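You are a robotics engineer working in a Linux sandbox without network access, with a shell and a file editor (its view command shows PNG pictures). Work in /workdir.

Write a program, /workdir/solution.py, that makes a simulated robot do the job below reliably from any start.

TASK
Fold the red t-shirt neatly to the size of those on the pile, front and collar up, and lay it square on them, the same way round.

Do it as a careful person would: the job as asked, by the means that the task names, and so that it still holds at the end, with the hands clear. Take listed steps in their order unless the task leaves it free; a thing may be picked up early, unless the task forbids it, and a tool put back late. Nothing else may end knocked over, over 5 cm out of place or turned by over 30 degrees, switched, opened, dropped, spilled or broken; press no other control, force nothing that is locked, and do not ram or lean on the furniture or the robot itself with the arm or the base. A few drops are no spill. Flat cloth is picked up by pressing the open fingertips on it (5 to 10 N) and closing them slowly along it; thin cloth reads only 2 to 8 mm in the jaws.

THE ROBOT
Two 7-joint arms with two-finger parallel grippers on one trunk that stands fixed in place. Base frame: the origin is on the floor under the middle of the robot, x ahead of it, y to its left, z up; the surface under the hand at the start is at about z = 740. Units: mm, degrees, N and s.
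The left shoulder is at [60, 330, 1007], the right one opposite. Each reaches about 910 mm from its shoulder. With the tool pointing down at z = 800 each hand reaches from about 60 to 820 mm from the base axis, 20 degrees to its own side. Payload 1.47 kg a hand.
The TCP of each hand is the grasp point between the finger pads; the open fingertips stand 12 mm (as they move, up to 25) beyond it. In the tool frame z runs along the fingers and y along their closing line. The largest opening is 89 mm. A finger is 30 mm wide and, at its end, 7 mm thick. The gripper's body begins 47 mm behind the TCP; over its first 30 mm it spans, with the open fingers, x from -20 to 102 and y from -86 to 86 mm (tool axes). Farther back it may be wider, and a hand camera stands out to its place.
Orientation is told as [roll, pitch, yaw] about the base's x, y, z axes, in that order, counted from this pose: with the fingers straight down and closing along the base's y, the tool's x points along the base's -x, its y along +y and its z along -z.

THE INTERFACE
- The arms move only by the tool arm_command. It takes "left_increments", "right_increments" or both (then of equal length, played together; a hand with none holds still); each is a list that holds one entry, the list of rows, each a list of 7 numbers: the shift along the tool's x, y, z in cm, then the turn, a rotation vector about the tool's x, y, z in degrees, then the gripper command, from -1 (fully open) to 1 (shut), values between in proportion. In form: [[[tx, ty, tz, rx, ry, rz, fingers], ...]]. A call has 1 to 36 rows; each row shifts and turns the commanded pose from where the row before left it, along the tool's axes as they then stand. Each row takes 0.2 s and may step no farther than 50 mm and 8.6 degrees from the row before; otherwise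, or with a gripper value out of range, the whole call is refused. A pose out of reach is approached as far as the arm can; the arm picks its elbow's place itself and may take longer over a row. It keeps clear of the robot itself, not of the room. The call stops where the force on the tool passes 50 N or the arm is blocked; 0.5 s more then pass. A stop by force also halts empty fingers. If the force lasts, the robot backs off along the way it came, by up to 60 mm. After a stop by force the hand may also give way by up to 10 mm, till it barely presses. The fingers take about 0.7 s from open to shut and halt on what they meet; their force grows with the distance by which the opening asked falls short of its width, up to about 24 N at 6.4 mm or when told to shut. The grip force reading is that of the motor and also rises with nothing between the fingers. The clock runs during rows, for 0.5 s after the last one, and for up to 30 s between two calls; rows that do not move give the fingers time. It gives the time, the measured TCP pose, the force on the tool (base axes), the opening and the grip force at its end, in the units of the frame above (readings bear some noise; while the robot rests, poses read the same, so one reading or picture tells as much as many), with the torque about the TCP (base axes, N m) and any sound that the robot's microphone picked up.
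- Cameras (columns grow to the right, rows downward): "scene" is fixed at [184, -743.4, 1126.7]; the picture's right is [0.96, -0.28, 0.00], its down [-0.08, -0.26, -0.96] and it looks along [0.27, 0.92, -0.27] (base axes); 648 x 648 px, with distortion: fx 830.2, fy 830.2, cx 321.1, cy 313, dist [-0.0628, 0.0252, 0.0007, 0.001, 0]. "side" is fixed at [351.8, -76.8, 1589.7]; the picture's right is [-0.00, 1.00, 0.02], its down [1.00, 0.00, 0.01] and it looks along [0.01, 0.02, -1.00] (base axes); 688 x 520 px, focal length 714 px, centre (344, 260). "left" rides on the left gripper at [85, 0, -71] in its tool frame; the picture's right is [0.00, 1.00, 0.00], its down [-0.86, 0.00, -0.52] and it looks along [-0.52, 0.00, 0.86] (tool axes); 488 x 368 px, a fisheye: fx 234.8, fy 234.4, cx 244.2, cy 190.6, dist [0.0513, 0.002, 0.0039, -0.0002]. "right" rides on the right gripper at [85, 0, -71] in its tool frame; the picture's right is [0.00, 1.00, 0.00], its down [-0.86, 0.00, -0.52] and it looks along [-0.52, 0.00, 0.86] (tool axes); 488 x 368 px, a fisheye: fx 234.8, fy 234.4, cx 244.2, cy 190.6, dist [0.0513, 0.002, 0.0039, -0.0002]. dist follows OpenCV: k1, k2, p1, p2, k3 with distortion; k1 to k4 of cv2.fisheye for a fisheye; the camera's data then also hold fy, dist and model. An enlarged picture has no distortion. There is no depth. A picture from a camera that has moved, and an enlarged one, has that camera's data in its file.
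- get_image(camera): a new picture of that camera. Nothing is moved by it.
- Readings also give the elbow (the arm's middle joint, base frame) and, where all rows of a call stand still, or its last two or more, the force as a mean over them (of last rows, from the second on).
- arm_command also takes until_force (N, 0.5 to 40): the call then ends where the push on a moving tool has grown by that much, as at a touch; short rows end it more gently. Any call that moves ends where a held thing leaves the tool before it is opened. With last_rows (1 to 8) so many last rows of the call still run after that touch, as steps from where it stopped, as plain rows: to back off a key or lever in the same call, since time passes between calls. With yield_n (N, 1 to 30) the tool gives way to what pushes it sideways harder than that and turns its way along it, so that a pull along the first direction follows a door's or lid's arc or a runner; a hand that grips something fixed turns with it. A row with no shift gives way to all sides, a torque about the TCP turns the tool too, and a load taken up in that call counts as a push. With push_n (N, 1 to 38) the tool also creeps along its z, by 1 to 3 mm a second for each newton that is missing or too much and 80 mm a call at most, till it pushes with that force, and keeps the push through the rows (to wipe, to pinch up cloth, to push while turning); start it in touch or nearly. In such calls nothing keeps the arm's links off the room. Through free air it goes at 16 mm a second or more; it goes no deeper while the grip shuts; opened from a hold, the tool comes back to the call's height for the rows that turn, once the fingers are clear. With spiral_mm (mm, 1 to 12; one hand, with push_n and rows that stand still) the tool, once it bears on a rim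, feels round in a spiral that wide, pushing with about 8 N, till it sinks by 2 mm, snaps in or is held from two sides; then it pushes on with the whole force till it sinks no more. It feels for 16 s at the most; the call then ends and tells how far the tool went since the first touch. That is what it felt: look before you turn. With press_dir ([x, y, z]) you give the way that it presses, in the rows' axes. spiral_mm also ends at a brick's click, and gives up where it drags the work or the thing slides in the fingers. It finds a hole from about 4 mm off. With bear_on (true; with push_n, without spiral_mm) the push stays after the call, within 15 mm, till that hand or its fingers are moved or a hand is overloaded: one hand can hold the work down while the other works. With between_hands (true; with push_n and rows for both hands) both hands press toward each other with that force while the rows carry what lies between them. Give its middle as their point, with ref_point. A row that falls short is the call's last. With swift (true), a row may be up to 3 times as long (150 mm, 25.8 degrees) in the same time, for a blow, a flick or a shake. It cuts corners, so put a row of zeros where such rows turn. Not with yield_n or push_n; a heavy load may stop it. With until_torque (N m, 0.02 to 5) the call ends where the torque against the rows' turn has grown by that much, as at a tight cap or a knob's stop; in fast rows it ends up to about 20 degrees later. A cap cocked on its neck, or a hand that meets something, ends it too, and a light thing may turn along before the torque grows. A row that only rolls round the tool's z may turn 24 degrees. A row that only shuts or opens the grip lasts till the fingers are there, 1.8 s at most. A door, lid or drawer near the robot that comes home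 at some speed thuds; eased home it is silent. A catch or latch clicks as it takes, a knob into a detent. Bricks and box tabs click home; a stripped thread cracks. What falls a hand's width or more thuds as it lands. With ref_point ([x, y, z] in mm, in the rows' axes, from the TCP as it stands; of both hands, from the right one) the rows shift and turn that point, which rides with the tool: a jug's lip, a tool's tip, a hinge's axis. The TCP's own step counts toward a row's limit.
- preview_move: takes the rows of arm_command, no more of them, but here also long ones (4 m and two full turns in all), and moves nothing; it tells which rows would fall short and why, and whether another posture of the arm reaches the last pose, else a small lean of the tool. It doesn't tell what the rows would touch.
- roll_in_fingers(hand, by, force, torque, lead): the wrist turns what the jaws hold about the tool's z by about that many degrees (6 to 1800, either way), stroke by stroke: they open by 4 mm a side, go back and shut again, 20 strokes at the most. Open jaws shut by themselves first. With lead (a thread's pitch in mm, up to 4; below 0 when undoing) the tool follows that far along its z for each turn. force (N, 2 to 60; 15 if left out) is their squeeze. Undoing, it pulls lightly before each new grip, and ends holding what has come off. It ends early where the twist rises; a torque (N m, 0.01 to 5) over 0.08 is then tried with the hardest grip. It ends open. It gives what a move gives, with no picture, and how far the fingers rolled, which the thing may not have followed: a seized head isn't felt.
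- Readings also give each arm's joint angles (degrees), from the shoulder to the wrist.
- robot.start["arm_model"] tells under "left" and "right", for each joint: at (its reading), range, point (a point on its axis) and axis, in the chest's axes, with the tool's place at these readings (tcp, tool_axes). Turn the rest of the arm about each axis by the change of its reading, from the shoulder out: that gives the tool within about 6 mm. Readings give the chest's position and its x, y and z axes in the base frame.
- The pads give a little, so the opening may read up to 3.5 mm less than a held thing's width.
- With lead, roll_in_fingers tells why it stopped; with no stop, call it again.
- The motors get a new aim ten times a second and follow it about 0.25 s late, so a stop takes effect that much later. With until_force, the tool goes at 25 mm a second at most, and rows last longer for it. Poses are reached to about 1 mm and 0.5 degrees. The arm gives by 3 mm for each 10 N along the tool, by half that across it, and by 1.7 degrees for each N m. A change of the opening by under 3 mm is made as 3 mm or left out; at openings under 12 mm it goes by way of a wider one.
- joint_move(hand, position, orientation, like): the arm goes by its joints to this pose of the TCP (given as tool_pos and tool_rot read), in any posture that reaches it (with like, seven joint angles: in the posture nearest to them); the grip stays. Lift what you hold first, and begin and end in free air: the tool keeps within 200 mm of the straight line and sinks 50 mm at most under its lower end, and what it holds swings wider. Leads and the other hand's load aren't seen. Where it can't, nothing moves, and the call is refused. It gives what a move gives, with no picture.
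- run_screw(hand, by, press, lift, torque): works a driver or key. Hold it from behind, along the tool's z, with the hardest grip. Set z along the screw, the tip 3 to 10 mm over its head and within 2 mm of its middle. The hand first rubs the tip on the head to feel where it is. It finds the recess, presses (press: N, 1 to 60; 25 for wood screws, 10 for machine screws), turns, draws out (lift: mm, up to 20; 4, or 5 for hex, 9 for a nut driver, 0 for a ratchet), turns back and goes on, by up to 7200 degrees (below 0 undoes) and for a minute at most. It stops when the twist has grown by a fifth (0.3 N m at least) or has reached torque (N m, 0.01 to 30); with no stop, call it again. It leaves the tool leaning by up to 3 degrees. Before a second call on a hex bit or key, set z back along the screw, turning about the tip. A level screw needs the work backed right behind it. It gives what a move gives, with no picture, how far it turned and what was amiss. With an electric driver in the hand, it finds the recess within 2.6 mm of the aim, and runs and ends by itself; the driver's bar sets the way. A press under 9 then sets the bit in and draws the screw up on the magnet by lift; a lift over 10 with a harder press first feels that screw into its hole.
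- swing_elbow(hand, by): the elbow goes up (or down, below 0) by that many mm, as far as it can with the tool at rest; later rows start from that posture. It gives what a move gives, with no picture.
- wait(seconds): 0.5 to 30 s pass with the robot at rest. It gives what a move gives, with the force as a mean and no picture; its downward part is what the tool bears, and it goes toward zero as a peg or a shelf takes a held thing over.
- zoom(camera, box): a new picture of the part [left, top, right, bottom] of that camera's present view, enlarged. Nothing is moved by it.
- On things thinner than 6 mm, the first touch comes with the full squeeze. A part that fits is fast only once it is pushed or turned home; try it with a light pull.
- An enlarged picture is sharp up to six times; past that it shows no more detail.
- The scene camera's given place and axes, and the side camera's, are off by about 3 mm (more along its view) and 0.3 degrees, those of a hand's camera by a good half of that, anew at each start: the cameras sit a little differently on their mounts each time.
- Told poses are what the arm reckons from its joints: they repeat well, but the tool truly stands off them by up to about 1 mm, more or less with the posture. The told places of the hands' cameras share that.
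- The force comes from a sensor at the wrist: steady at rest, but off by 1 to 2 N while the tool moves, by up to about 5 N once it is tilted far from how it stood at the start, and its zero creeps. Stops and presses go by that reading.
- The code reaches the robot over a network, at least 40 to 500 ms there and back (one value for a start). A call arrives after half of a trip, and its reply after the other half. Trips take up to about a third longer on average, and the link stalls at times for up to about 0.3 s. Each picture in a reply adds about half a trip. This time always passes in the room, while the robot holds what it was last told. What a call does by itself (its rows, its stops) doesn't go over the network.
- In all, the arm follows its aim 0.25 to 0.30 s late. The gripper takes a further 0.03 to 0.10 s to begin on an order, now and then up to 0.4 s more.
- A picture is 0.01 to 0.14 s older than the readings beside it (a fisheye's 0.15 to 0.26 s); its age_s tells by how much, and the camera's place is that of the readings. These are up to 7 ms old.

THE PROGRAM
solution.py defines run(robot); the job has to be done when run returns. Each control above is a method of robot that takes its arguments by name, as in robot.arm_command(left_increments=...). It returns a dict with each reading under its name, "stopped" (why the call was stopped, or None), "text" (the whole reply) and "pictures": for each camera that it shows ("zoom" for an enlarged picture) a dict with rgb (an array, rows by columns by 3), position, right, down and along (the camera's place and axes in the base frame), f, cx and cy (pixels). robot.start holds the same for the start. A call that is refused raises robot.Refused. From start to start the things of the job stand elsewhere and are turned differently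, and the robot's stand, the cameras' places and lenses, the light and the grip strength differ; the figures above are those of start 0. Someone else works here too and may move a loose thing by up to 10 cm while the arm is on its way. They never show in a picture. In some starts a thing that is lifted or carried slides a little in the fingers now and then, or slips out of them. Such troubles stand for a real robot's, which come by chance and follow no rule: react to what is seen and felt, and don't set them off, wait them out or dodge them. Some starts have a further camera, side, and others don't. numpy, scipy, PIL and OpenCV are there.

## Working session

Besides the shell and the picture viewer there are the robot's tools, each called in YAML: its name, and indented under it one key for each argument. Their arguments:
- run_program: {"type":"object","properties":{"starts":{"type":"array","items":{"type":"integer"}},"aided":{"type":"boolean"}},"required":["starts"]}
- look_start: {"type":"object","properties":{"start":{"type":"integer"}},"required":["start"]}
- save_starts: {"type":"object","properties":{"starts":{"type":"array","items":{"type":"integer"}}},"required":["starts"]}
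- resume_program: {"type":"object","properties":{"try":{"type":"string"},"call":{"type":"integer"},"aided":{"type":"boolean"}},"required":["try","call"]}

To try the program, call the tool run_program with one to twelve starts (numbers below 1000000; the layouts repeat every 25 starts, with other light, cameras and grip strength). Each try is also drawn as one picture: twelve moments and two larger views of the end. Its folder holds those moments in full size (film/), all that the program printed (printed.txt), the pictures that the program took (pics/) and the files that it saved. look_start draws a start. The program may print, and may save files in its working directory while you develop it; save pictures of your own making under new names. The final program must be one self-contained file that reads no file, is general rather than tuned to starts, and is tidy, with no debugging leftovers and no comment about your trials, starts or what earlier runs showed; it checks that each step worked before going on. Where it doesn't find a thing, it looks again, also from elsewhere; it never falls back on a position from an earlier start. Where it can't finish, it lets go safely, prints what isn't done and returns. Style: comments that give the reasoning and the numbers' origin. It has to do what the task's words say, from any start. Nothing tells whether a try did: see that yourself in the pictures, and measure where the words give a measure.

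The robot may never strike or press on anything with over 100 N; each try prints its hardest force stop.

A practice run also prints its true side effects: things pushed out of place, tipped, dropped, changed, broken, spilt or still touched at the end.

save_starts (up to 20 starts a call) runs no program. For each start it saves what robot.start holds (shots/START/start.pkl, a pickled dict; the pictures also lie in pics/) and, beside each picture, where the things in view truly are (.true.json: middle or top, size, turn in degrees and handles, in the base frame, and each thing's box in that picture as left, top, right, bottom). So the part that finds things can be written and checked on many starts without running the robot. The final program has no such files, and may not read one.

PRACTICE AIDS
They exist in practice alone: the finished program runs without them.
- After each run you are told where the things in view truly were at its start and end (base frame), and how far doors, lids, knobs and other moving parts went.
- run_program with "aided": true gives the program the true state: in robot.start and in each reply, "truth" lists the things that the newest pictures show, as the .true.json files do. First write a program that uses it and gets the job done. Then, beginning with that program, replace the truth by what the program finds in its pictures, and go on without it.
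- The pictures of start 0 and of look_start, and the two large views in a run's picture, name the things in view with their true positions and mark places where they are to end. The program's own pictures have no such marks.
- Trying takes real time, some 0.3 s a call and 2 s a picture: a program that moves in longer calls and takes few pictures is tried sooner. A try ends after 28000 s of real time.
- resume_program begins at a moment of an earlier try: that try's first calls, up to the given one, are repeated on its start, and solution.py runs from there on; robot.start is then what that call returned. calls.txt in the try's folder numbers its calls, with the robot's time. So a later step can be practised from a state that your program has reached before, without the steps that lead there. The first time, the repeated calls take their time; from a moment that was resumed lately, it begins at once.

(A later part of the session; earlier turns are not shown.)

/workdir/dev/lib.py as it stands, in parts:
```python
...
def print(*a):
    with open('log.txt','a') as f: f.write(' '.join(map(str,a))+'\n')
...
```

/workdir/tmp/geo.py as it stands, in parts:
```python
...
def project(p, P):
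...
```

```bash
cd /workdir && cat dev/e16.py && echo ------------------------------------ && cat dev/e17.py
```

```text
def under_plan(hem,yaw,s,drag,cs,ch):
    u=np.r_[unit(yaw),0]; v=s*np.r_[unit(yaw+90),0]; o=np.r_[hem,740]
    far,near=('left','right') if s>0 else ('right','left'); c0=cs
    def W(c,z,w,st=0): return {far:(*tip(o+(455+st)*u+c*v+z*Z,yaw+180,22,roll=s*30*np.clip((z-20)/150,0,1)),w),near:(*tip(o+(22-st)*u+(c+ch-cs)*v+z*Z,yaw+180,0),w)}
    c1=c0-18+drag; top=min(c1-185,60)
    return dict(pre=W(c0,110,40),over=[W(c0,11,40)],
      lift=[W(c0+(top-c0)*f,z,0,1) for f,z in ((.08,30),(.45,100),(1,175))],
      lay=[W(top+d,z,0,1) for d,z in ((25,143),(150,28),(175,9))]+[W(c1,6,0,1)],
      up=[W(c1+4,50,25),W(c1+4,110,25)])
def pinch2(b,n=4):
    d=[float(v) for v in b.rot('left').T@[0,0,-1.]]; d[1]=0
    for i in range(3):
        o=b.through({h:[(None,None,None)]*4 for h in H},push_n=7,press_dir=d,tag='touch')
        if min(o[h+'_ft_force'][2] for h in H)>4: break
    return b.through({h:[(None,None,b.w[h]*(1-(i+1)/n)) for i in range(n)] for h in H},push_n=7,press_dir=d,tag='pinch')

SH={'left':np.array([60,330,1007.]),'right':np.array([60,-330,1007.])}
OTHER={'left':'right','right':'left'}
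ROLLS,PITCHES=np.meshgrid(np.arange(0,77.,2),np.arange(-10,91.,2),indexing='ij')
def misfit(h,P,yaw,K,lim):
    r,p=np.radians(ROLLS),np.radians(PITCHES); u=np.r_[unit(yaw),0]; v=np.r_[unit(yaw+90),0]
    d=(np.cos(r)*np.sin(p))[...,None]*u-(SG[h]*np.sin(r))[...,None]*v-(np.cos(r)*np.cos(p))[...,None]*Z
    W=P-271*d; A=W-SH[h]; al=(A*d).sum(-1); st=np.hypot(al,np.linalg.norm(A-al[...,None]*d,axis=-1)-76)
    oth=np.linalg.norm((W-SH[OTHER[h]])[...,:2],axis=-1); own=np.linalg.norm(A[...,:2],axis=-1)
    return np.maximum(st-lim,0)+np.maximum(K[1]-st,0)+np.maximum(K[0]-oth,0)+np.maximum(K[2]-own,0)
def pair(c,yaw,z,half,w,roll,pitch,K=(245,205,200),back=0,lim=636,rmin=0):
    v=np.r_[unit(yaw+90),0]; o=np.r_[c,z]
    mis={h:misfit(h,o+SG[h]*half*v,yaw,K,lim) for h in H}
    cost={h:(ROLLS-roll)**2+1000*mis[h]+1e6*(ROLLS<rmin) for h in H}
    j=np.argmin(sum(cost[h].min(0) for h in H)+2*(PITCHES[0]-pitch)**2); out={}; bad=0; info=[PITCHES[0,j]]
    for h in H:
        i=np.argmin(cost[h][:,j]); r=ROLLS[i,j]; bad+=mis[h][i,j]; info.append(r)
        P,R=tip(o+SG[h]*(half-4*np.sin(np.radians(r)))*v,yaw+180,0,roll=SG[h]*r,pitch=PITCHES[i,j]); out[h]=(P-back*R[:,2],R,w)
    pair.bad=bad; pair.log.append([int(x) for x in info]+[int(bad)])
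    return out
pair.log=[]
def c_plan(neck,yaw,pile,pyaw,K,ztop=781):
    back,half,wo,ah,hs=80,84,44,110,32
    g=neck-back*unit(yaw); L=484-back; e=117-back; Q=lambda a:pile+a*unit(pyaw); ht=half-2; D=ah+106-10
    T=lambda a,z,hf,r,p,w=0,off=0,**k:pair(Q(a)+off*unit(pyaw+90),pyaw,ztop+z,hf,w,r,p,K,rmin=40 if hf<60 else 0,**k)
    for hs,off in ((32,0),(42,3),(50,6)):
        for ar in range(ah,-60,-5):
            far=T(ar,L+15,hs,50,50,lim=639,off=off)
            if pair.bad==0: break
        if ar>=105: break
    pair.log=[]
    G=lambda c,z,hf,w,r,p:pair(c,yaw,z,hf,w,r,p,(0,0,0),lim=640)
    pl=dict(pre=G(g,850,half+15,wo,0,0),over=[G(g,790,half,wo,0,0),G(g,757,half,wo,0,0)],
      lift=[G(g-5*unit(yaw),785,ht,0,14,10),G(g-50*unit(yaw),900,ht,0,36,36),G(np.array([540,g[1]]),ztop+L+20,hs,0,50,50)],
      carry=[T(ar,L+15,hs,50,50,lim=639,off=off)])
    if ar>=ah-15: pl['hem']=[T(ar,L-10,hs,50,50,lim=639,off=off),T(ar-45,L-42,hs,50,42,off=off),T(ar-135,L-126,hs,50,22),T(-106,L-D,ht,36,10)]
    else: pl['hem']=[T(ar-20,L-(ah-10-ar+20),hs,50,40),T(-106,L-D,ht,36,10)]
    pl.update(lay=[T(-96,L-D-30,ht,30,12),T((e-55-96)/2,(L-D-30+72)/2,ht,26,20),T(e-55,72,ht,20,30),T(e-14,32,ht,20,30),T(e,22,ht,20,30,lim=639)],
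      spread=[T(e,22,ht,20,30,wo,lim=639)],up=[T(e,22,ht,20,30,wo,lim=639,back=55),T(e-30,150,ht+40,30,20,wo)])
    pl['ar']=ar; pl['log']=[[hs,off,0,0]]+pair.log[6:]
    return pl
def preview(b,ws):
    args={}
    for h in H:
        p,R=b.pos(h),b.rot(h); rows=[]
        for w in ws:
            q,Q,_=w[h]; rows.append([float(v) for v in (*(R.T@(q-p)/10),*np.degrees(Rot.from_matrix(R.T@Q).as_rotvec()),1)]); p,R=q,Q
        args[h+'_increments']=[rows]
    return b.r.preview_move(**args)['text'][:420].replace('\n',' | ')
def do(b,pl,wo=25):
    goto(b,{h:pl['pre'][h][:2] for h in pl['pre']},40)
    thr(b,pl['over'],hold=2,tag='over'); check(b,pl['over'][-1])
    pinch(b,H,settle=4)
    for k in ('lift','lay'):
        thr(b,pl[k],step=25,hold=1,tag=k); check(b,pl[k][-1],10)
    b.go(left=(None,None,wo),right=(None,None,wo),nmin=2,hold=1,tag='open')
    thr(b,pl['up'],tag='up')
def ang(v): return np.degrees(np.arctan2(v[1],v[0]))
def shift(w,d): return {h:(w[h][0]+d,*w[h][1:]) for h in w}
def hemlog(b,tag,pile,pyaw):
    b.snap(tag,('right',)); M=np.array([[*unit(pyaw),0],[*unit(pyaw+90),0],Z])
    return [(M@(np.array(p)-[*pile,781])).round().astype(int).tolist() for p in shirt(b)['own_corners'][:2]]
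KS=[(245,205,200),(270,215,215),(290,225,230),(220,195,180)]
def run(robot):
    b=Bot(robot); rng=np.random.default_rng(int(abs(robot.start['pictures']['scene']['position']).sum()*10))
    oc=np.array(shirt(b)['own_corners'])[:,:2]; hem=(oc[0]+oc[1])/2; v=oc[0]-oc[1]; yaw=ang(v)-90
    pl=max([t for t in b.things() if t['name']!='red t-shirt'],key=lambda t:t['centre'][2]); pile=np.array(pl['centre'][:2]); pyaw=pl['yaw']+90
    print('VARIANT {}'); print('PILE',pile[0],pile[1],pyaw)
    y=(hem+240*unit(yaw))[1]; s=-1 if y>0 else 1
    do(b,under_plan(hem,yaw,s,max(abs(y),25),113,98))
    look(b,'a')
    oc=np.array(shirt(b)['own_corners'])[:,:2]; corner=oc[1 if s>0 else 0]; neck=np.array(shirt(b)['neck'][:2])
    yaw=ang(neck-corner)-s*ang([484,182.5]); hem=corner+s*182.5*unit(yaw+90)
    do(b,under_plan(hem,yaw,-s,8,113,98))
    look(b,'b')
    cs=np.array(shirt(b)['corners'])[:,:2]; cs=cs[np.argsort(cs[:,0])]; neck=np.array(shirt(b)['neck'][:2]); hem=cs[:2].mean(0); yaw=ang(neck-hem)
    pl=c_plan(neck,yaw,pile,pyaw,KS[0])
    goto(b,{h:pl['pre'][h][:2] for h in H},40)
    thr(b,pl['over'],hold=2,tag='over'); pinch2(b)
    thr(b,pl['lift'],step=25,hold=1,tag='lift'); check(b,pl['lift'][-1],10)
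    best=None
    for K in KS:
        p=c_plan(neck,yaw,pile,pyaw,K); t=preview(b,p['carry']+p['hem']+p['lay']); print('PREVIEW',K,p['ar'],p['log'],t)
        if best is None and t.startswith('every'): best=p
    pl=best or pl; far=pl['carry'][0]; u=np.r_[unit(pyaw),0]
    if pl['ar']>=95:
        thr(b,[far],step=25,hold=3,tag='carry'); check(b,far,10)
        thr(b,pl['hem'],step=25,hold=1,tag='hem'); check(b,pl['hem'][-1],10); print('HEM static',pl['ar'],hemlog(b,'hem',pile,pyaw))
    else:
        DR=[(45,50,40),(20,50,50),(0,50,50),(70,60,0),(30,100,0)]
        for k in range(7):
            dl,dr=(rng.choice([60,90,120]),DR[rng.integers(5)]) if k<6 else (100,DR[0])
            w0=shift(far,-dl*u); thr(b,[w0],step=25,hold=10,tag='carry'); check(b,w0,10)
            if k==0: print('HANG',pl['ar']-dl,hemlog(b,'hang',pile,pyaw))
            room=(far['left'][0][2]-pl['hem'][0]['left'][0][2]); rows=[shift(far,-dl*u*f) for f in (2/3,1/3,0)]+[shift(far,-min(z,125)*Z) for z in np.cumsum(dr)]
            t0=b.o['time_s']; b.play({h:[r[h] for r in rows] for h in H},tag='swing',**({'swift':True} if max(dr)>50 else {})); dt=b.o['time_s']-t0; check(b,rows[-1],10)
            h1=hemlog(b,'landed',pile,pyaw)
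            thr(b,pl['hem'],step=25,hold=1,tag='hem'); check(b,pl['hem'][-1],10)
            print('HEM',pl['ar'],dl,dr,round(dt,1),h1,hemlog(b,'hem',pile,pyaw))
            if k<6: thr(b,[pl['hem'][0]],step=30,tag='relift')
    thr(b,pl['lay'],step=25,hold=1,tag='lay'); check(b,pl['lay'][-1],10)
    thr(b,pl['spread'],nmin=4,hold=1,tag='spread'); thr(b,pl['up'],tag='up')
    goto(b,{'left':tip([450,250,1040],90),'right':tip([pile[0],pile[1]+45,1060],-90)},40)
    b.snap('d',('right',)); tr(b)
    goto(b,{'left':tip([pile[0],pile[1]+210,840],95,78)},40); b.snap('e',('left',))
------------------------------------
def under_plan(hem,yaw,s,drag,cs,ch):
    u=np.r_[unit(yaw),0]; v=s*np.r_[unit(yaw+90),0]; o=np.r_[hem,740]
    far,near=('left','right') if s>0 else ('right','left'); c0=cs
    def W(c,z,w,st=0): return {far:(*tip(o+(455+st)*u+c*v+z*Z,yaw+180,22,roll=s*30*np.clip((z-20)/150,0,1)),w),near:(*tip(o+(22-st)*u+(c+ch-cs)*v+z*Z,yaw+180,0),w)}
    c1=c0-18+drag; top=min(c1-185,60)
    return dict(pre=W(c0,110,40),over=[W(c0,11,40)],
      lift=[W(c0+(top-c0)*f,z,0,1) for f,z in ((.08,30),(.45,100),(1,175))],
      lay=[W(top+d,z,0,1) for d,z in ((25,143),(150,28),(175,9))]+[W(c1,6,0,1)],
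      up=[W(c1+4,50,25),W(c1+4,110,25)])
def pinch2(b,n=4):
    d=[float(v) for v in b.rot('left').T@[0,0,-1.]]; d[1]=0
    for i in range(3):
        o=b.through({h:[(None,None,None)]*4 for h in H},push_n=7,press_dir=d,tag='touch')
        if min(o[h+'_ft_force'][2] for h in H)>4: break
    return b.through({h:[(None,None,b.w[h]*(1-(i+1)/n)) for i in range(n)] for h in H},push_n=7,press_dir=d,tag='pinch')

SH={'left':np.array([60,330,1007.]),'right':np.array([60,-330,1007.])}
OTHER={'left':'right','right':'left'}
ROLLS,PITCHES=np.meshgrid(np.arange(0,77.,2),np.arange(-10,91.,2),indexing='ij')
def misfit(h,P,yaw,K,lim):
    r,p=np.radians(ROLLS),np.radians(PITCHES); u=np.r_[unit(yaw),0]; v=np.r_[unit(yaw+90),0]
    d=(np.cos(r)*np.sin(p))[...,None]*u-(SG[h]*np.sin(r))[...,None]*v-(np.cos(r)*np.cos(p))[...,None]*Z
    W=P-271*d; A=W-SH[h]; al=(A*d).sum(-1); st=np.hypot(al,np.linalg.norm(A-al[...,None]*d,axis=-1)-76)
    oth=np.linalg.norm((W-SH[OTHER[h]])[...,:2],axis=-1); own=np.linalg.norm(A[...,:2],axis=-1)
    return np.maximum(st-lim,0)+np.maximum(K[1]-st,0)+np.maximum(K[0]-oth,0)+np.maximum(K[2]-own,0)
def pair(c,yaw,z,half,w,roll,pitch,K=(245,205,200),back=0,lim=636,rmin=0):
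    v=np.r_[unit(yaw+90),0]; o=np.r_[c,z]
    mis={h:misfit(h,o+SG[h]*half*v,yaw,K,lim) for h in H}
    cost={h:(ROLLS-roll)**2+1000*mis[h]+1e6*(ROLLS<rmin) for h in H}
    j=np.argmin(sum(cost[h].min(0) for h in H)+PW[0]*(PITCHES[0]-pitch)**2); out={}; bad=0; info=[PITCHES[0,j]]
    for h in H:
        i=np.argmin(cost[h][:,j]); r=ROLLS[i,j]; bad+=mis[h][i,j]; info.append(r)
        P,R=tip(o+SG[h]*(half-4*np.sin(np.radians(r)))*v,yaw+180,0,roll=SG[h]*r,pitch=PITCHES[i,j]); out[h]=(P-back*R[:,2],R,w)
    pair.bad=bad; pair.log.append([int(x) for x in info]+[int(bad)])
    return out
pair.log=[]
def c_plan(neck,yaw,pile,pyaw,K,ztop=781):
    back,half,wo,ah,hs=80,84,44,124,32
    g=neck-back*unit(yaw); L=484-back; e=120-back; Q=lambda a:pile+a*unit(pyaw); ht=half-2; D=ah+100-10
    T=lambda a,z,hf,r,p,w=0,off=0,**k:pair(Q(a)+off*unit(pyaw+90),pyaw,ztop+z,hf,w,r,p,K,rmin=40 if hf<60 else 0,**k)
    for hs,off in ((32,0),(42,3),(50,6)):
        for ar in range(ah,-60,-5):
            far=T(ar,L+15,hs,50,50,lim=639,off=off)
            if pair.bad==0: break
        if ar>=ah-10: break
    pair.log=[]
    G=lambda c,z,hf,w,r,p:pair(c,yaw,z,hf,w,r,p,(0,0,0),lim=640)
    pl=dict(pre=G(g,850,half+15,wo,0,0),over=[G(g,790,half,wo,0,0),G(g,757,half,wo,0,0)],
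      lift=[G(g-5*unit(yaw),785,ht,0,14,10),G(g-50*unit(yaw),900,ht,0,36,36),G(np.array([540,g[1]]),ztop+L+20,hs,0,50,50)],
      carry=[T(ar,L+15,hs,50,50,lim=639,off=off)])
    if ar>=ah-15: pl['hem']=[T(ar,L-10,hs,50,50,lim=639,off=off),T(ar-45,L-42,hs,50,42,off=off),T(ar-135,L-126,hs,50,22),T(-100,L-D,ht,36,10)]
    else: pl['hem']=[T(ar-20,L-(ah-10-ar+20),hs,50,40),T(-100,L-D,ht,36,10)]
    pl.update(lay=[T(-90,L-D-30,ht,30,12),T((e-55-90)/2,(L-D-30+72)/2,ht,26,20),T(e-50,90,ht,20,36),T(e-8,56,ht,20,36),T(e,22,ht,20,36,lim=639)],
      spread=[T(e,22,ht,20,30,wo,lim=639)],up=[T(e,22,ht,20,30,wo,lim=639,back=55),T(e-30,150,ht+40,30,20,wo)])
    pl['ar']=ar; pl['log']=[[hs,off,0,0]]+pair.log[6:]
    return pl
def preview(b,ws):
    args={}
    for h in H:
        p,R=b.pos(h),b.rot(h); rows=[]
        for w in ws:
            q,Q,_=w[h]; rows.append([float(v) for v in (*(R.T@(q-p)/10),*np.degrees(Rot.from_matrix(R.T@Q).as_rotvec()),1)]); p,R=q,Q
        args[h+'_increments']=[rows]
    return b.r.preview_move(**args)['text'][:420].replace('\n',' | ')
def do(b,pl,wo=25):
    goto(b,{h:pl['pre'][h][:2] for h in pl['pre']},40)
    thr(b,pl['over'],hold=2,tag='over'); check(b,pl['over'][-1])
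    pinch(b,H,settle=4)
    for k in ('lift','lay'):
        thr(b,pl[k],step=25,hold=1,tag=k); check(b,pl[k][-1],10)
    b.go(left=(None,None,wo),right=(None,None,wo),nmin=2,hold=1,tag='open')
    thr(b,pl['up'],tag='up')
def ang(v): return np.degrees(np.arctan2(v[1],v[0]))
def shift(w,d): return {h:(w[h][0]+d,*w[h][1:]) for h in w}
def hemlog(b,tag,pile,pyaw):
    b.snap(tag,('right',)); M=np.array([[*unit(pyaw),0],[*unit(pyaw+90),0],Z])
    return [(M@(np.array(p)-[*pile,781])).round().astype(int).tolist() for p in shirt(b)['own_corners'][:2]]
PILES=[(465.0, -513.0, -7.0), (344.0, -378.0, 0.0), (404.0, -424.0, 2.0), (432.0, -365.0, -11.0), (440.0, -375.0, 12.0), (415.0, -363.0, -4.0), (455.0, -434.0, 0.0), (450.0, -340.0, 9.0), (372.0, -420.0, 9.0), (423.0, -411.0, 1.0), (546.0, -434.0, -15.0), (432.0, -511.0, 14.0), (426.0, -341.0, -14.0), (521.0, -482.0, 10.0), (544.0, -336.0, 19.0), (433.0, -437.0, 24.0), (423.0, -307.0, 9.0), (392.0, -316.0, 27.0), (414.0, -414.0, -18.0), (344.0, -318.0, 3.0), (375.0, -321.0, -16.0), (374.0, -400.0, -16.0), (361.0, -476.0, -4.0), (479.0, -378.0, 14.0), (508.0, -425.0, 4.0)]
PW=[2]
def cam_pose(C,psi,pitch=0):
    P,R=tip([0,0,0],psi,0,pitch=pitch); return np.asarray(C,float)-R@[85,0,-71],R
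def run(robot):
    b=Bot(robot); rng=np.random.default_rng(int(abs(robot.start['pictures']['scene']['position']).sum()*10))
    oc=np.array(shirt(b)['own_corners'])[:,:2]; hem=(oc[0]+oc[1])/2; yaw=ang(oc[0]-oc[1])-90
    pl=max([t for t in b.things() if t['name']!='red t-shirt'],key=lambda t:t['centre'][2]); pile=np.array(pl['centre'][:2]); pyaw=pl['yaw']+90
    print('VARIANT {}'); print('PILE',pile[0],pile[1],pyaw)
    goto(b,{h:cam_pose([470,SG[h]*92,1170],SG[h]*90) for h in H},40); b.snap('survey',('left','right'))
    goto(b,{'right':cam_pose([450,-330,1170],-90)},40); b.snap('far',('right',))
    goto(b,{'right':cam_pose([*(pile-15*unit(pyaw)),1160],pyaw+180,20)},40); b.snap('pile',('right',))
    neck=np.array([(hem+484*unit(yaw))[0],30]); p=c_plan(neck,yaw,pile,pyaw,(245,205,200))
    goto(b,{h:p['pre'][h][:2] for h in H},40)
    thr(b,[{h:(*w[h][:2],0) for h in H} for w in p['lift'][1:]],step=25,hold=1,tag='lift')
    for i in (1,8,11,15,17,19,20,21,22,12,2,0,10,13):
        x,y,a=PILES[i]
        for pw in (2,8):
            PW[0]=pw
            for K in ((225,205,200),(245,205,200),(265,215,215),(290,225,215)):
                p=c_plan(neck,yaw,np.array([x,y]),a,K); t=preview(b,p['carry']+p['hem']+p['lay']); print('PREVIEW',i,pw,K[0],p['ar'],p['log'][-4][:3],t)
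                if t.startswith('every'): break
```

```bash
cd /workdir && ls runs/019_start26 runs/019_start26/pics | head -40; for s in 26 39 50; do grep PREVIEW runs/019_start$s/log.txt | cut -c1-260; echo; done | head -150
```

```text
runs/019_start26:
calls.txt
film
film.png
log.txt
pics
printed.txt
snap_01_survey.pkl
snap_02_far.pkl
snap_03_pile.pkl
solution.py

runs/019_start26/pics:
000_left.json
000_left.png
000_right.json
000_right.png
000_scene.json
000_scene.png
000_side.json
000_side.png
004_left.json
004_left.png
005_right.json
005_right.png
007_right.json
007_right.png
010_right.json
010_right.png
PREVIEW 1 2 225 124 [34, 22, 20] every row is in reach
PREVIEW 1 8 225 124 [36, 24, 20] every row is in reach
PREVIEW 8 2 225 124 [30, 28, 20] every row is in reach
PREVIEW 8 8 225 124 [34, 34, 20] every row is in reach
PREVIEW 11 2 225 124 [34, 28, 20] every row is in reach
PREVIEW 11 8 225 124 [34, 28, 20] every row is in reach
PREVIEW 15 2 225 124 [30, 16, 20] every row is in reach
PREVIEW 15 8 225 124 [30, 16, 20] every row is in reach
PREVIEW 17 2 225 124 [32, 28, 20] every row is in reach
PREVIEW 17 8 225 124 [34, 30, 20] every row is in reach
PREVIEW 19 2 225 124 [32, 20, 26] every row is in reach
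PREVIEW 19 8 225 124 [34, 20, 28] every row is in reach
PREVIEW 20 2 225 124 [32, 20, 40] every row is in reach
PREVIEW 20 8 225 124 [36, 20, 42] every row is in reach
PREVIEW 21 2 225 124 [34, 20, 24] every row is in reach
PREVIEW 21 8 225 124 [36, 20, 26] every row is in reach
PREVIEW 22 2 225 124 [32, 22, 20] every row is in reach
PREVIEW 22 8 225 119 [36, 28, 20] every row is in reach
PREVIEW 12 2 225 124 [34, 20, 22] every row is in reach
PREVIEW 12 8 225 124 [36, 20, 24] every row is in reach
PREVIEW 2 2 225 124 [36, 20, 20] every row is in reach
PREVIEW 2 8 225 124 [36, 20, 20] every row is in reach
PREVIEW 0 2 225 19 [40, 36, 20] left hand would fall short: row 1, 2, 3, 4, 5, 6, 7, 8 (row 1: the arm is stretched; short by 86.0 mm and 6.0 degrees; another posture of the arm reaches the last pose)
PREVIEW 0 2 245 19 [40, 36, 20] left hand would fall short: row 1, 2, 3, 4, 5, 6, 7, 8 (row 1: the arm is stretched; short by 86.0 mm and 6.0 degrees; another posture of the arm reaches the last pose)
PREVIEW 0 2 265 19 [40, 36, 20] left hand would fall short: row 1, 2, 3, 4, 5, 6, 7, 8 (row 1: the arm is stretched; short by 86.0 mm and 6.0 degrees; another posture of the arm reaches the last pose)
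PREVIEW 0 2 290 19 [40, 36, 20] left hand would fall short: row 1, 2, 3, 4, 5, 6, 7, 8 (row 1: the arm is stretched; short by 86.0 mm and 6.0 degrees; another posture of the arm reaches the last pose)
PREVIEW 0 8 225 4 [38, 38, 20] every row is in reach
PREVIEW 10 2 225 34 [42, 24, 20] every row is in reach
PREVIEW 10 8 225 34 [38, 32, 20] every row is in reach
PREVIEW 13 2 225 44 [40, 30, 20] every row is in reach
PREVIEW 13 8 225 44 [36, 32, 20] every row is in reach

PREVIEW 1 2 225 124 [34, 22, 20] every row is in reach
PREVIEW 1 8 225 124 [36, 24, 20] every row is in reach
PREVIEW 8 2 225 124 [30, 28, 20] every row is in reach
PREVIEW 8 8 225 124 [34, 34, 20] every row is in reach
PREVIEW 11 2 225 124 [34, 28, 20] every row is in reach
PREVIEW 11 8 225 124 [34, 28, 20] every row is in reach
PREVIEW 15 2 225 124 [30, 16, 20] every row is in reach
PREVIEW 15 8 225 124 [30, 16, 20] every row is in reach
PREVIEW 17 2 225 124 [32, 28, 20] every row is in reach
PREVIEW 17 8 225 124 [34, 30, 20] every row is in reach
PREVIEW 19 2 225 124 [32, 20, 26] every row is in reach
PREVIEW 19 8 225 124 [34, 20, 28] every row is in reach
PREVIEW 20 2 225 124 [32, 20, 40] every row is in reach
PREVIEW 20 8 225 124 [36, 20, 42] every row is in reach
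PREVIEW 21 2 225 124 [34, 20, 24] every row is in reach
PREVIEW 21 8 225 124 [36, 20, 26] every row is in reach
PREVIEW 22 2 225 124 [32, 22, 20] every row is in reach
PREVIEW 22 8 225 119 [36, 28, 20] every row is in reach
PREVIEW 12 2 225 124 [34, 20, 22] every row is in reach
PREVIEW 12 8 225 124 [36, 20, 24] every row is in reach
PREVIEW 2 2 225 124 [36, 20, 20] every row is in reach
PREVIEW 2 8 225 124 [36, 20, 20] every row is in reach
PREVIEW 0 2 225 19 [40, 36, 20] every row is in reach
PREVIEW 0 8 225 4 [38, 38, 20] every row is in reach
PREVIEW 10 2 225 34 [42, 24, 20] every row is in reach
PREVIEW 10 8 225 34 [38, 32, 20] every row is in reach
PREVIEW 13 2 225 44 [40, 30, 20] every row is in reach
PREVIEW 13 8 225 44 [36, 32, 20] every row is in reach

PREVIEW 1 2 225 124 [34, 22, 20] every row is in reach
PREVIEW 1 8 225 124 [36, 24, 20] every row is in reach
PREVIEW 8 2 225 124 [30, 28, 20] every row is in reach
PREVIEW 8 8 225 124 [34, 34, 20] every row is in reach
PREVIEW 11 2 225 124 [34, 28, 20] every row is in reach
PREVIEW 11 8 225 124 [34, 28, 20] every row is in reach
PREVIEW 15 2 225 124 [30, 16, 20] every row is in reach
PREVIEW 15 8 225 124 [30, 16, 20] every row is in reach
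PREVIEW 17 2 225 124 [32, 28, 20] every row is in reach
PREVIEW 17 8 225 124 [34, 30, 20] every row is in reach
PREVIEW 19 2 225 124 [32, 20, 26] every row is in reach
PREVIEW 19 8 225 124 [34, 20, 28] every row is in reach
PREVIEW 20 2 225 124 [32, 20, 40] every row is in reach
PREVIEW 20 8 225 124 [36, 20, 42] every row is in reach
PREVIEW 21 2 225 124 [34, 20, 24] every row is in reach
PREVIEW 21 8 225 124 [36, 20, 26] every row is in reach
PREVIEW 22 2 225 124 [32, 22, 20] every row is in reach
PREVIEW 22 8 225 119 [36, 28, 20] every row is in reach
PREVIEW 12 2 225 124 [34, 20, 22] every row is in reach
PREVIEW 12 8 225 124 [36, 20, 24] every row is in reach
PREVIEW 2 2 225 124 [36, 20, 20] every row is in reach
PREVIEW 2 8 225 124 [36, 20, 20] every row is in reach
PREVIEW 0 2 225 19 [40, 36, 20] left hand would fall short: row 1, 2, 3, 4, 5, 6, 7, 8 (row 1: the arm is stretched; short by 86.0 mm and 5.0 degrees; another posture of the arm reaches the last pose)
PREVIEW 0 2 245 19 [40, 36, 20] left hand would fall short: row 1, 2, 3, 4, 5, 6, 7, 8 (row 1: the arm is stretched; short by 86.0 mm and 5.0 degrees; another posture of the arm reaches the last pose)
PREVIEW 0 2 265 19 [40, 36, 20] left hand would fall short: row 1, 2, 3, 4, 5, 6, 7, 8 (row 1: the arm is stretched; short by 86.0 mm and 5.0 degrees; another posture of the arm reaches the last pose)
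PREVIEW 0 2 290 19 [40, 36, 20] left hand would fall short: row 1, 2, 3, 4, 5, 6, 7, 8 (row 1: the arm is stretched; short by 86.0 mm and 5.0 degrees; another posture of the arm reaches the last pose)
PREVIEW 0 8 225 4 [38, 38, 20] every row is in reach
PREVIEW 10 2 225 34 [42, 24, 20] every row is in reach
PREVIEW 10 8 225 34 [38, 32, 20] every row is in reach
PREVIEW 13 2 225 44 [40, 30, 20] every row is in reach
PREVIEW 13 8 225 44 [36, 32, 20] every row is in reach
```

```bash
cd /workdir && cat tmp/geo.py tmp/mo.py tmp/m2.py tmp/fin.py; ls tmp
```

```text
import numpy as np, cv2
def project(p, P):
    d=np.asarray(P,float)-np.asarray(p['position'])
    x=d@np.asarray(p['right']);y=d@np.asarray(p['down']);z=d@np.asarray(p['along'])
    m=p.get('model'); f=p['f']; fy=p.get('fy',f)
    if m=='fisheye':
        r=np.hypot(x,y); th=np.arctan2(r,z); k=p['dist']
        td=th*(1+k[0]*th**2+k[1]*th**4+k[2]*th**6+k[3]*th**8)
        s=td/np.maximum(r,1e-9); a=x*s;b=y*s; ok=th<1.25
    else:
        zz=np.maximum(z,1e-6); a=x/zz;b=y/zz; ok=(z>1)&(a*a+b*b<1)
        if m=='radial':
            k=p['dist']; r2=a*a+b*b; g=1+k[0]*r2+k[1]*r2**2+k[4]*r2**3
            a,b=a*g+2*k[2]*a*b+k[3]*(r2+2*a*a), b*g+k[2]*(r2+2*b*b)+2*k[3]*a*b
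    return f*a+p['cx'], fy*b+p['cy'], ok
def ortho(p,z,xr=(100,900),yr=(-750,550),res=1.0):
    xs=np.arange(xr[1],xr[0],-res); ys=np.arange(yr[1],yr[0],-res)
    X,Y=np.meshgrid(xs,ys,indexing='ij')
    u,v,ok=project(p,np.stack([X,Y,np.full_like(X,z)],-1))
    u[~ok]=-9
    return cv2.remap(p['rgb'],u.astype('f4'),v.astype('f4'),cv2.INTER_LINEAR)
def grid(im,xr,yr,res,step=50):
    im=im.copy()
    for x in range(int(np.ceil(xr[0]/step))*step,int(xr[1]),step):
        r=int((xr[1]-x)/res); 
        im[min(r,im.shape[0]-1),::4]=(0,255,255); cv2.putText(im,str(x),(0,r-2),0,.35,(0,0,255),1)
    for y in range(int(np.ceil(yr[0]/step))*step,int(yr[1]),step):
        c=int((yr[1]-y)/res); im[::4,min(c,im.shape[1]-1)]=(0,255,255); cv2.putText(im,str(y),(c+1,10),0,.35,(0,0,255),1)
    return im
import sys,glob; sys.path.insert(0,'tmp')
from geo import *; import pickle
# mo.py globpattern z x0 x1 y0 y1 res [ncol] : ortho mosaic of both hand cameras per snap
z,x0,x1,y0,y1,res=map(float,sys.argv[2:8]); nc=int(sys.argv[8]) if len(sys.argv)>8 else 4
ims=[]
for f in sorted(sum([glob.glob(g) for g in sys.argv[1].split(',')],[])):
    s=pickle.load(open(f,'rb')); pics=s['pics']; cams=[c for c in ('left','right') if c in pics]
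    xs=np.arange(x1,x0,-res); ys=np.arange(y1,y0,-res); X,Y=np.meshgrid(xs,ys,indexing='ij'); P=np.stack([X,Y,np.full_like(X,z)],-1)
    best=None
    for c in cams:
        p=pics[c]; im=ortho(p,z,(x0,x1),(y0,y1),res); u,v,ok=project(p,P)
        sc=-np.linalg.norm(P-np.array(p['position']),axis=-1)-1e3*(im.max(-1)<55)-1e4*(~ok|(u<0)|(u>487)|(v<0)|(v>300))
        if best is None: best,out=sc,im
        else: out=np.where((sc>best)[...,None],im,out)
    out=grid(out,(x0,x1),(y0,y1),res,100); cv2.putText(out,f.split('runs/')[-1].replace('snap_','')[:-4],(25,out.shape[0]-6),0,.45,(255,255,0),1); ims.append(out)
nc=min(nc,len(ims))
while len(ims)%nc: ims.append(np.zeros_like(ims[0]))
cv2.imwrite('tmp/o.png',np.vstack([np.hstack(ims[i:i+nc]) for i in range(0,len(ims),nc)])[:,:,::-1])
import pickle,cv2,glob,numpy as np,sys
# m2.py glob cams ncol
ims=[]
for f in sorted(sum([glob.glob(g) for g in sys.argv[1].split(',')],[])):
    s=pickle.load(open(f,'rb'))
    for c in sys.argv[2].split(','):
        if c not in s['pics']: continue
        im=s['pics'][c]['rgb']; k=min(480/im.shape[1],365/im.shape[0]); im=cv2.resize(im,None,fx=k,fy=k,interpolation=cv2.INTER_AREA); t=np.zeros((365,480,3),np.uint8); t[:im.shape[0],:im.shape[1]]=im; cv2.putText(t,f[5:].replace('/snap','')[:-4]+' '+c,(3,14),0,.5,(0,255,255),1); ims.append(t)
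n=int(sys.argv[3]) if len(sys.argv)>3 else 4
while len(ims)%n: ims.append(ims[0]*0)
cv2.imwrite('tmp/s.png',np.vstack([np.hstack(ims[i:i+n]) for i in range(0,len(ims),n)])[:,:,::-1])
import sys,glob,re; sys.path.insert(0,'tmp')
from geo import *; import pickle
# fin.py RUN : end pictures in the pile's frame, with the pile's box and the +-25 mm boxes
ims=[]; res=float(sys.argv[2]) if len(sys.argv)>2 else .8
for d in sorted(glob.glob(f'runs/{sys.argv[1]}_*'),key=lambda d:int(d.split('start')[1])):
    fs=sorted(glob.glob(d+'/snap_*_d.pkl'))
    if not fs: continue
    s=pickle.load(open(fs[-1],'rb')); log=open(d+'/log.txt').read(); x,y,yaw=map(float,re.search(r'PILE (\S+) (\S+) (\S+)',log).groups())
    u=np.array([np.cos(np.radians(yaw)),np.sin(np.radians(yaw)),0]); v=np.array([-u[1],u[0],0])
    A,C=np.meshgrid(np.arange(185,-185,-res),np.arange(185,-185,-res),indexing='ij'); P=np.array([x,y,803])+A[...,None]*u+C[...,None]*v
    p=s['pics']['right']; U,V,ok=project(p,P); im=cv2.remap(p['rgb'],U.astype('f4'),V.astype('f4'),cv2.INTER_CUBIC)
    im=np.clip(im*(150/np.median(im[200:260,200:260,0])),0,255).astype('u1')
    for m,col in ((0,(0,255,0)),(25,(0,120,255))):
        for sa in (1,-1):
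            for sc in (1,-1):
                q=lambda a,c:(int((185-c)/res),int((185-a)/res)); a,c=sa*(122+m),sc*(107.5+m)
                cv2.line(im,q(a,c),q(a-sa*20,c),col,1); cv2.line(im,q(a,c),q(a,c-sc*20),col,1)
    t=[t for t in (s['truth']['things'] if isinstance(s['truth'],dict) else s['truth']) if t['name']=='red t-shirt'][0]
    cv2.putText(im,d[5:]+f" top {t['top_z']-781:.0f}",(4,14),0,.5,(0,0,0),1); cv2.putText(im,re.search('VARIANT (.*)',log)[1].replace("'",''),(4,im.shape[0]-6),0,.45,(0,0,0),1); ims.append(im)
    cs=(np.array(t['corners'])-[x,y,0]); print(d[5:],'corners',[(int(c@u),int(c@v)) for c in cs],'neck',[int((np.array(t['neck'])-[x,y,0])@k) for k in (u,v)],'top',t['top_z']-781)
while len(ims)%4: ims.append(ims[0]*0)
cv2.imwrite('tmp/o.png',np.vstack([np.hstack(ims[i:i+4]) for i in range(0,len(ims),4)])[:,:,::-1])
fin.py
finc.py
g.py
geo.py
hm.py
k1.py
k2.py
k3.py
k4.py
k5.py
lay.py
m1.png
m2.py
mo.py
mont.py
o.png
o1.py
o2.png
oo.py
s.png
s1.png
sn.py
tpl.py
w.py
w2.py
```

```bash
cd /workdir && python tmp/m2.py 'runs/019_start26/snap*,runs/019_start39/snap*,runs/019_start60/snap*,runs/019_start72/snap*' left,right 4; cat runs/019_start26/log.txt | head -30
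```

```text
VARIANT {}
PILE 344.0 -378.0 0.0
   jm left [ 470.  177. 1099.] [ 20.  -8.   0. 104.   0.  84. -70.] 0.0
   jm right [ 470. -177. 1099.] [ 20.  -8.   0. 104.   0.  84. -70.] 0.0
   jm right [ 450. -415. 1099.] [ -12.  -15.   -0.  111.   -0.   84. -102.] 0.0
   jm right [ 273. -378. 1064.] [-14. -72.  -3. 154.   3.  79. -15.] 0.0
   jm left [625. 120. 874.] [20. 30.  0. 91. -0. 59. 27.] 0.0
   jm right [646. -77. 874.] [23. 38.  0. 79. -0. 63. 17.] 0.0
[lift] t=25.8 real=34 stop=None
     left [522.8, 67.0, 1215.0] [49.8, 50.0, -174.2] F [-0.2, -0.1, 0.2] w 0.0 23.0 q [-6.8, -25.0, 24.6, 124.3, 74.6, 38.0, -43.5]
     right [532.4, -26.9, 1215.1] [-49.8, 50.2, -173.4] F [1.0, -0.6, -0.7] w 0.0 23.0 q [-15.6, -17.2, 32.0, 115.9, 76.4, 49.3, -51.0]
PREVIEW 1 2 225 124 [34, 22, 20] every row is in reach
PREVIEW 1 8 225 124 [36, 24, 20] every row is in reach
PREVIEW 8 2 225 124 [30, 28, 20] every row is in reach
PREVIEW 8 8 225 124 [34, 34, 20] every row is in reach
PREVIEW 11 2 225 124 [34, 28, 20] every row is in reach
PREVIEW 11 8 225 124 [34, 28, 20] every row is in reach
PREVIEW 15 2 225 124 [30, 16, 20] every row is in reach
PREVIEW 15 8 225 124 [30, 16, 20] every row is in reach
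PREVIEW 17 2 225 124 [32, 28, 20] every row is in reach
PREVIEW 17 8 225 124 [34, 30, 20] every row is in reach
PREVIEW 19 2 225 124 [32, 20, 26] every row is in reach
PREVIEW 19 8 225 124 [34, 20, 28] every row is in reach
PREVIEW 20 2 225 124 [32, 20, 40] every row is in reach
PREVIEW 20 8 225 124 [36, 20, 42] every row is in reach
PREVIEW 21 2 225 124 [34, 20, 24] every row is in reach
PREVIEW 21 8 225 124 [36, 20, 26] every row is in reach
PREVIEW 22 2 225 124 [32, 22, 20] every row is in reach
PREVIEW 22 8 225 119 [36, 28, 20] every row is in reach
PREVIEW 12 2 225 124 [34, 20, 22] every row is in reach
```

View /workdir/tmp/s.png

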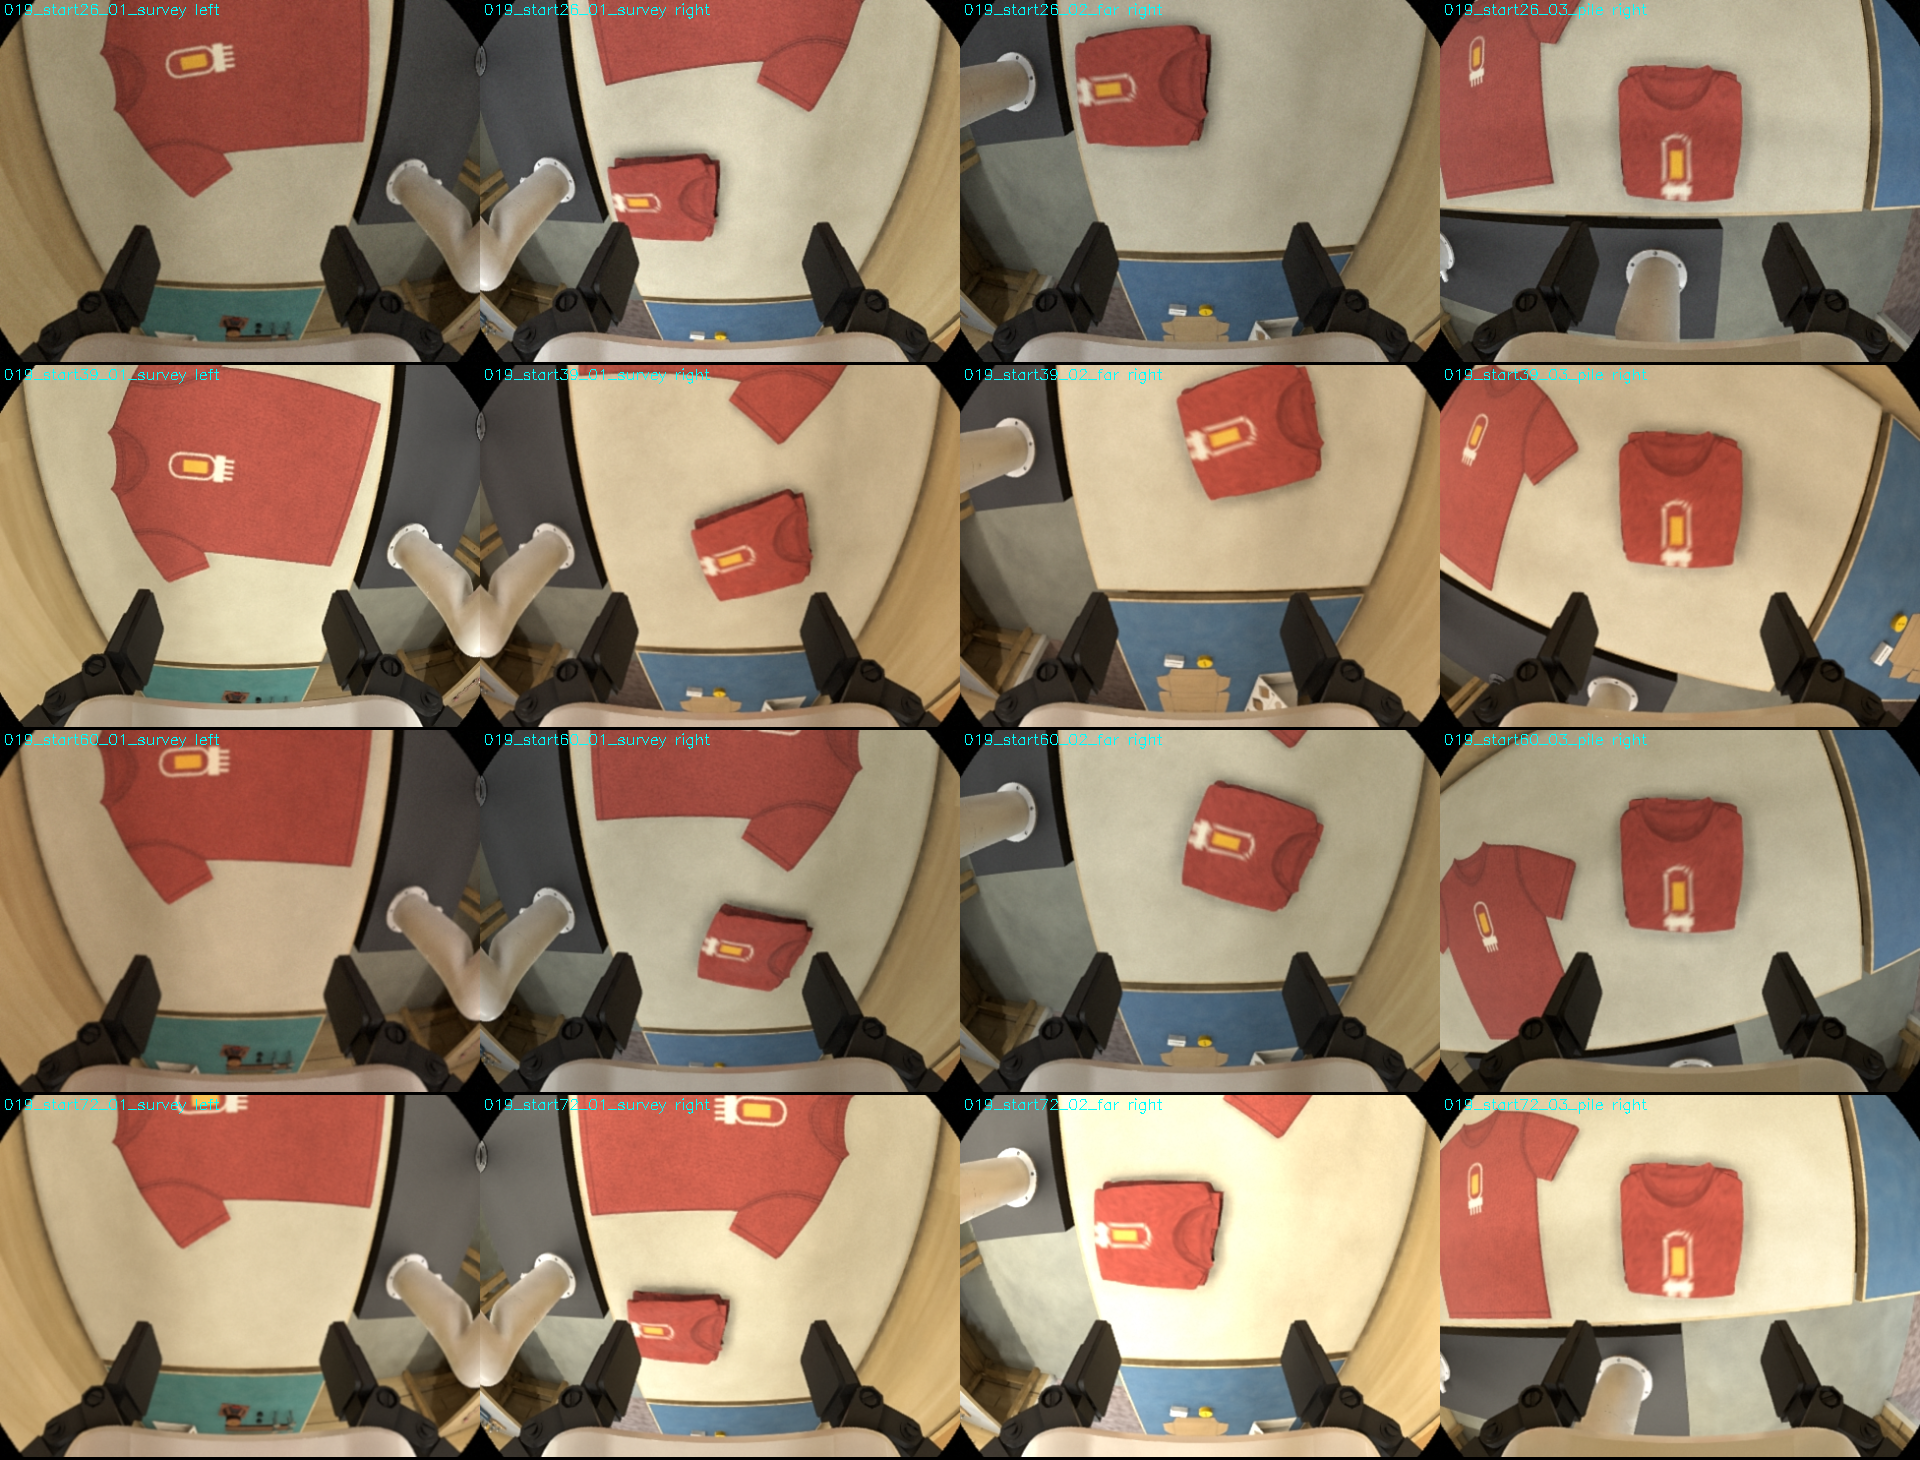

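```bash
cd /workdir && cat > tmp/v1.py <<'EOF'
import sys,glob,re,pickle; sys.path.insert(0,'tmp')
from geo import *
ims=[];outl=[]
for d in sorted(glob.glob('runs/019_*')):
    s=pickle.load(open(d+'/snap_03_pile.pkl','rb')); log=open(d+'/log.txt').read(); x,y,yaw=map(float,re.search(r'PILE (\S+) (\S+) (\S+)',log).groups())
    u=np.array([np.cos(np.radians(yaw)),np.sin(np.radians(yaw)),0]); v=np.array([-u[1],u[0],0]); res=.7
    A,C=np.meshgrid(np.arange(160,-160,-res),np.arange(160,-160,-res),indexing='ij'); P=np.array([x,y,775])+A[...,None]*u+C[...,None]*v
    p=s['pics']['right']; U,V,ok=project(p,P); im=cv2.remap(p['rgb'],U.astype('f4'),V.astype('f4'),cv2.INTER_CUBIC)
    f=cv2.GaussianBlur(im.astype('f4'),(0,0),1.5)+8; r=np.log(f[...,0]/f[...,1]); t=np.median(r[:,-30:]); m=(r-t>.35)
    print(d,'table',round(t,2),'red',np.percentile(r[200:260,110:170],[2,50,98]).round(2))
    cs,_=cv2.findContours(m.astype('u1'),cv2.RETR_EXTERNAL,cv2.CHAIN_APPROX_NONE); c=max(cs,key=cv2.contourArea)[:,0]
    pts=np.c_[160-c[:,1]*res,160-c[:,0]*res]; outl.append(pts)
    row=[]
    for a in (-110,-90,-60,-30,0,30,60,90,105):
        k=np.abs(pts[:,0]-a)<1; row.append((int(pts[k,1].max()),int(pts[k,1].min())) if k.any() else None)
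    print('   c at a',row); row=[]
    for cc in (90,70,40,0,-40,-70,-90):
        k=np.abs(pts[:,1]-cc)<1; row.append((int(pts[k,0].max()),int(pts[k,0].min())) if k.any() else None)
    print('   a at c',row)
    for sa in (1,-1):
        for sc in (1,-1):
            q=lambda a,c:(int((160-c)/res),int((160-a)/res)); a,c=sa*122,sc*107.5
            cv2.line(im,q(a,c),q(a-sa*20,c),(0,255,0),1); cv2.line(im,q(a,c),q(a,c-sc*20),(0,255,0),1)
    ims.append(im)
cv2.imwrite('tmp/o.png',np.vstack([np.hstack(ims[i:i+4]) for i in range(0,len(ims),4)])[:,:,::-1])
print(s['truth'])
EOF
python tmp/v1.py
```

```text
runs/019_start26 table 0.03 red [0.73 0.75 0.79]
   c at a [(-15, -67), (92, -91), (98, -97), (99, -101), (101, -103), (101, -103), (102, -102), (99, -100), (87, -91)]
   a at c [(99, -99), (117, -104), (117, -107), (113, -81), (117, -111), (109, -108), (105, -106)]
runs/019_start39 table 0.11 red [0.8  0.82 0.84]
   c at a [(64, -88), (97, -90), (100, -96), (100, -100), (102, -101), (102, -102), (103, -101), (98, -94), (87, -77)]
   a at c [(97, -105), (113, -108), (113, -111), (109, -84), (112, -116), (106, -113), (100, -108)]
runs/019_start42 table 0.05 red [0.75 0.78 0.8 ]
   c at a [(36, -80), (94, -90), (100, -96), (101, -100), (103, -101), (103, -102), (104, -101), (101, -98), (88, -88)]
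   a at c [(100, -102), (117, -106), (117, -108), (113, -82), (116, -113), (108, -110), (104, -106)]
runs/019_start50 table 0.06 red [0.76 0.78 0.79]
   c at a [(-12, -63), (93, -88), (99, -94), (100, -98), (102, -99), (102, -100), (103, -99), (99, -94), (87, -84)]
   a at c [(99, -100), (115, -104), (115, -107), (111, -80), (115, -111), (106, -108), (101, -86)]
runs/019_start60 table 0.04 red [0.74 0.77 0.79]
   c at a [(59, -89), (93, -93), (97, -99), (97, -101), (99, -103), (99, -103), (101, -101), (94, -94), (87, -80)]
   a at c [(93, -100), (111, -108), (112, -110), (108, -85), (112, -115), (105, -111), (101, -109)]
runs/019_start70 table 0.05 red [0.76 0.78 0.79]
   c at a [(-15, -78), (91, -91), (97, -97), (97, -101), (99, -103), (99, -103), (100, -102), (96, -96), (85, -87)]
   a at c [(96, -99), (114, -105), (115, -108), (111, -82), (113, -112), (107, -110), (103, -106)]
runs/019_start72 table 0.05 red [0.75 0.76 0.78]
   c at a [(53, -92), (91, -94), (94, -101), (95, -104), (97, -106), (97, -106), (97, -105), (91, -98), (83, -75)]
   a at c [(91, -94), (112, -107), (112, -110), (108, -86), (110, -116), (104, -114), (101, -111)]
runs/019_start83 table 0.11 red [0.8  0.82 0.85]
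   c at a [(56, -89), (93, -92), (97, -98), (97, -101), (100, -103), (99, -103), (101, -102), (95, -96), (85, -79)]
   a at c [(94, -101), (112, -107), (113, -110), (109, -84), (112, -115), (105, -112), (101, -109)]
[{'name': 'red t-shirt', 'centre': [529.0, 61.0, 742.0], 'corners': [[251.0, 214.0, 742.0], [291.0, -149.0, 743.0], [685.0, -198.0, 743.0], [625.0, 348.0, 742.0]], 'top_z': 748.0, 'own_corners': [[251.0, 214.0, 742.0], [291.0, -149.0, 743.0], [685.0, -198.0, 743.0], [625.0, 348.0, 742.0]], 'lies_open': 1.0, 'neck': [752.0, 86.0, 742.0]}, {'name': 'folded red t-shirt', 'centre': [372.0, -420.0, 771.0], 'size': [215.0, 244.0, 21.0], 'yaw': -81.0, 'tilt': 0, 'foot_top_z': [761.0, 781.0]}, {'name': 'folded red t-shirt', 'centre': [384.0, -409.0, 750.0], 'size': [215.0, 244.0, 21.0], 'yaw': -84.0, 'tilt': 0, 'foot_top_z': [738.0, 762.0]}]
```

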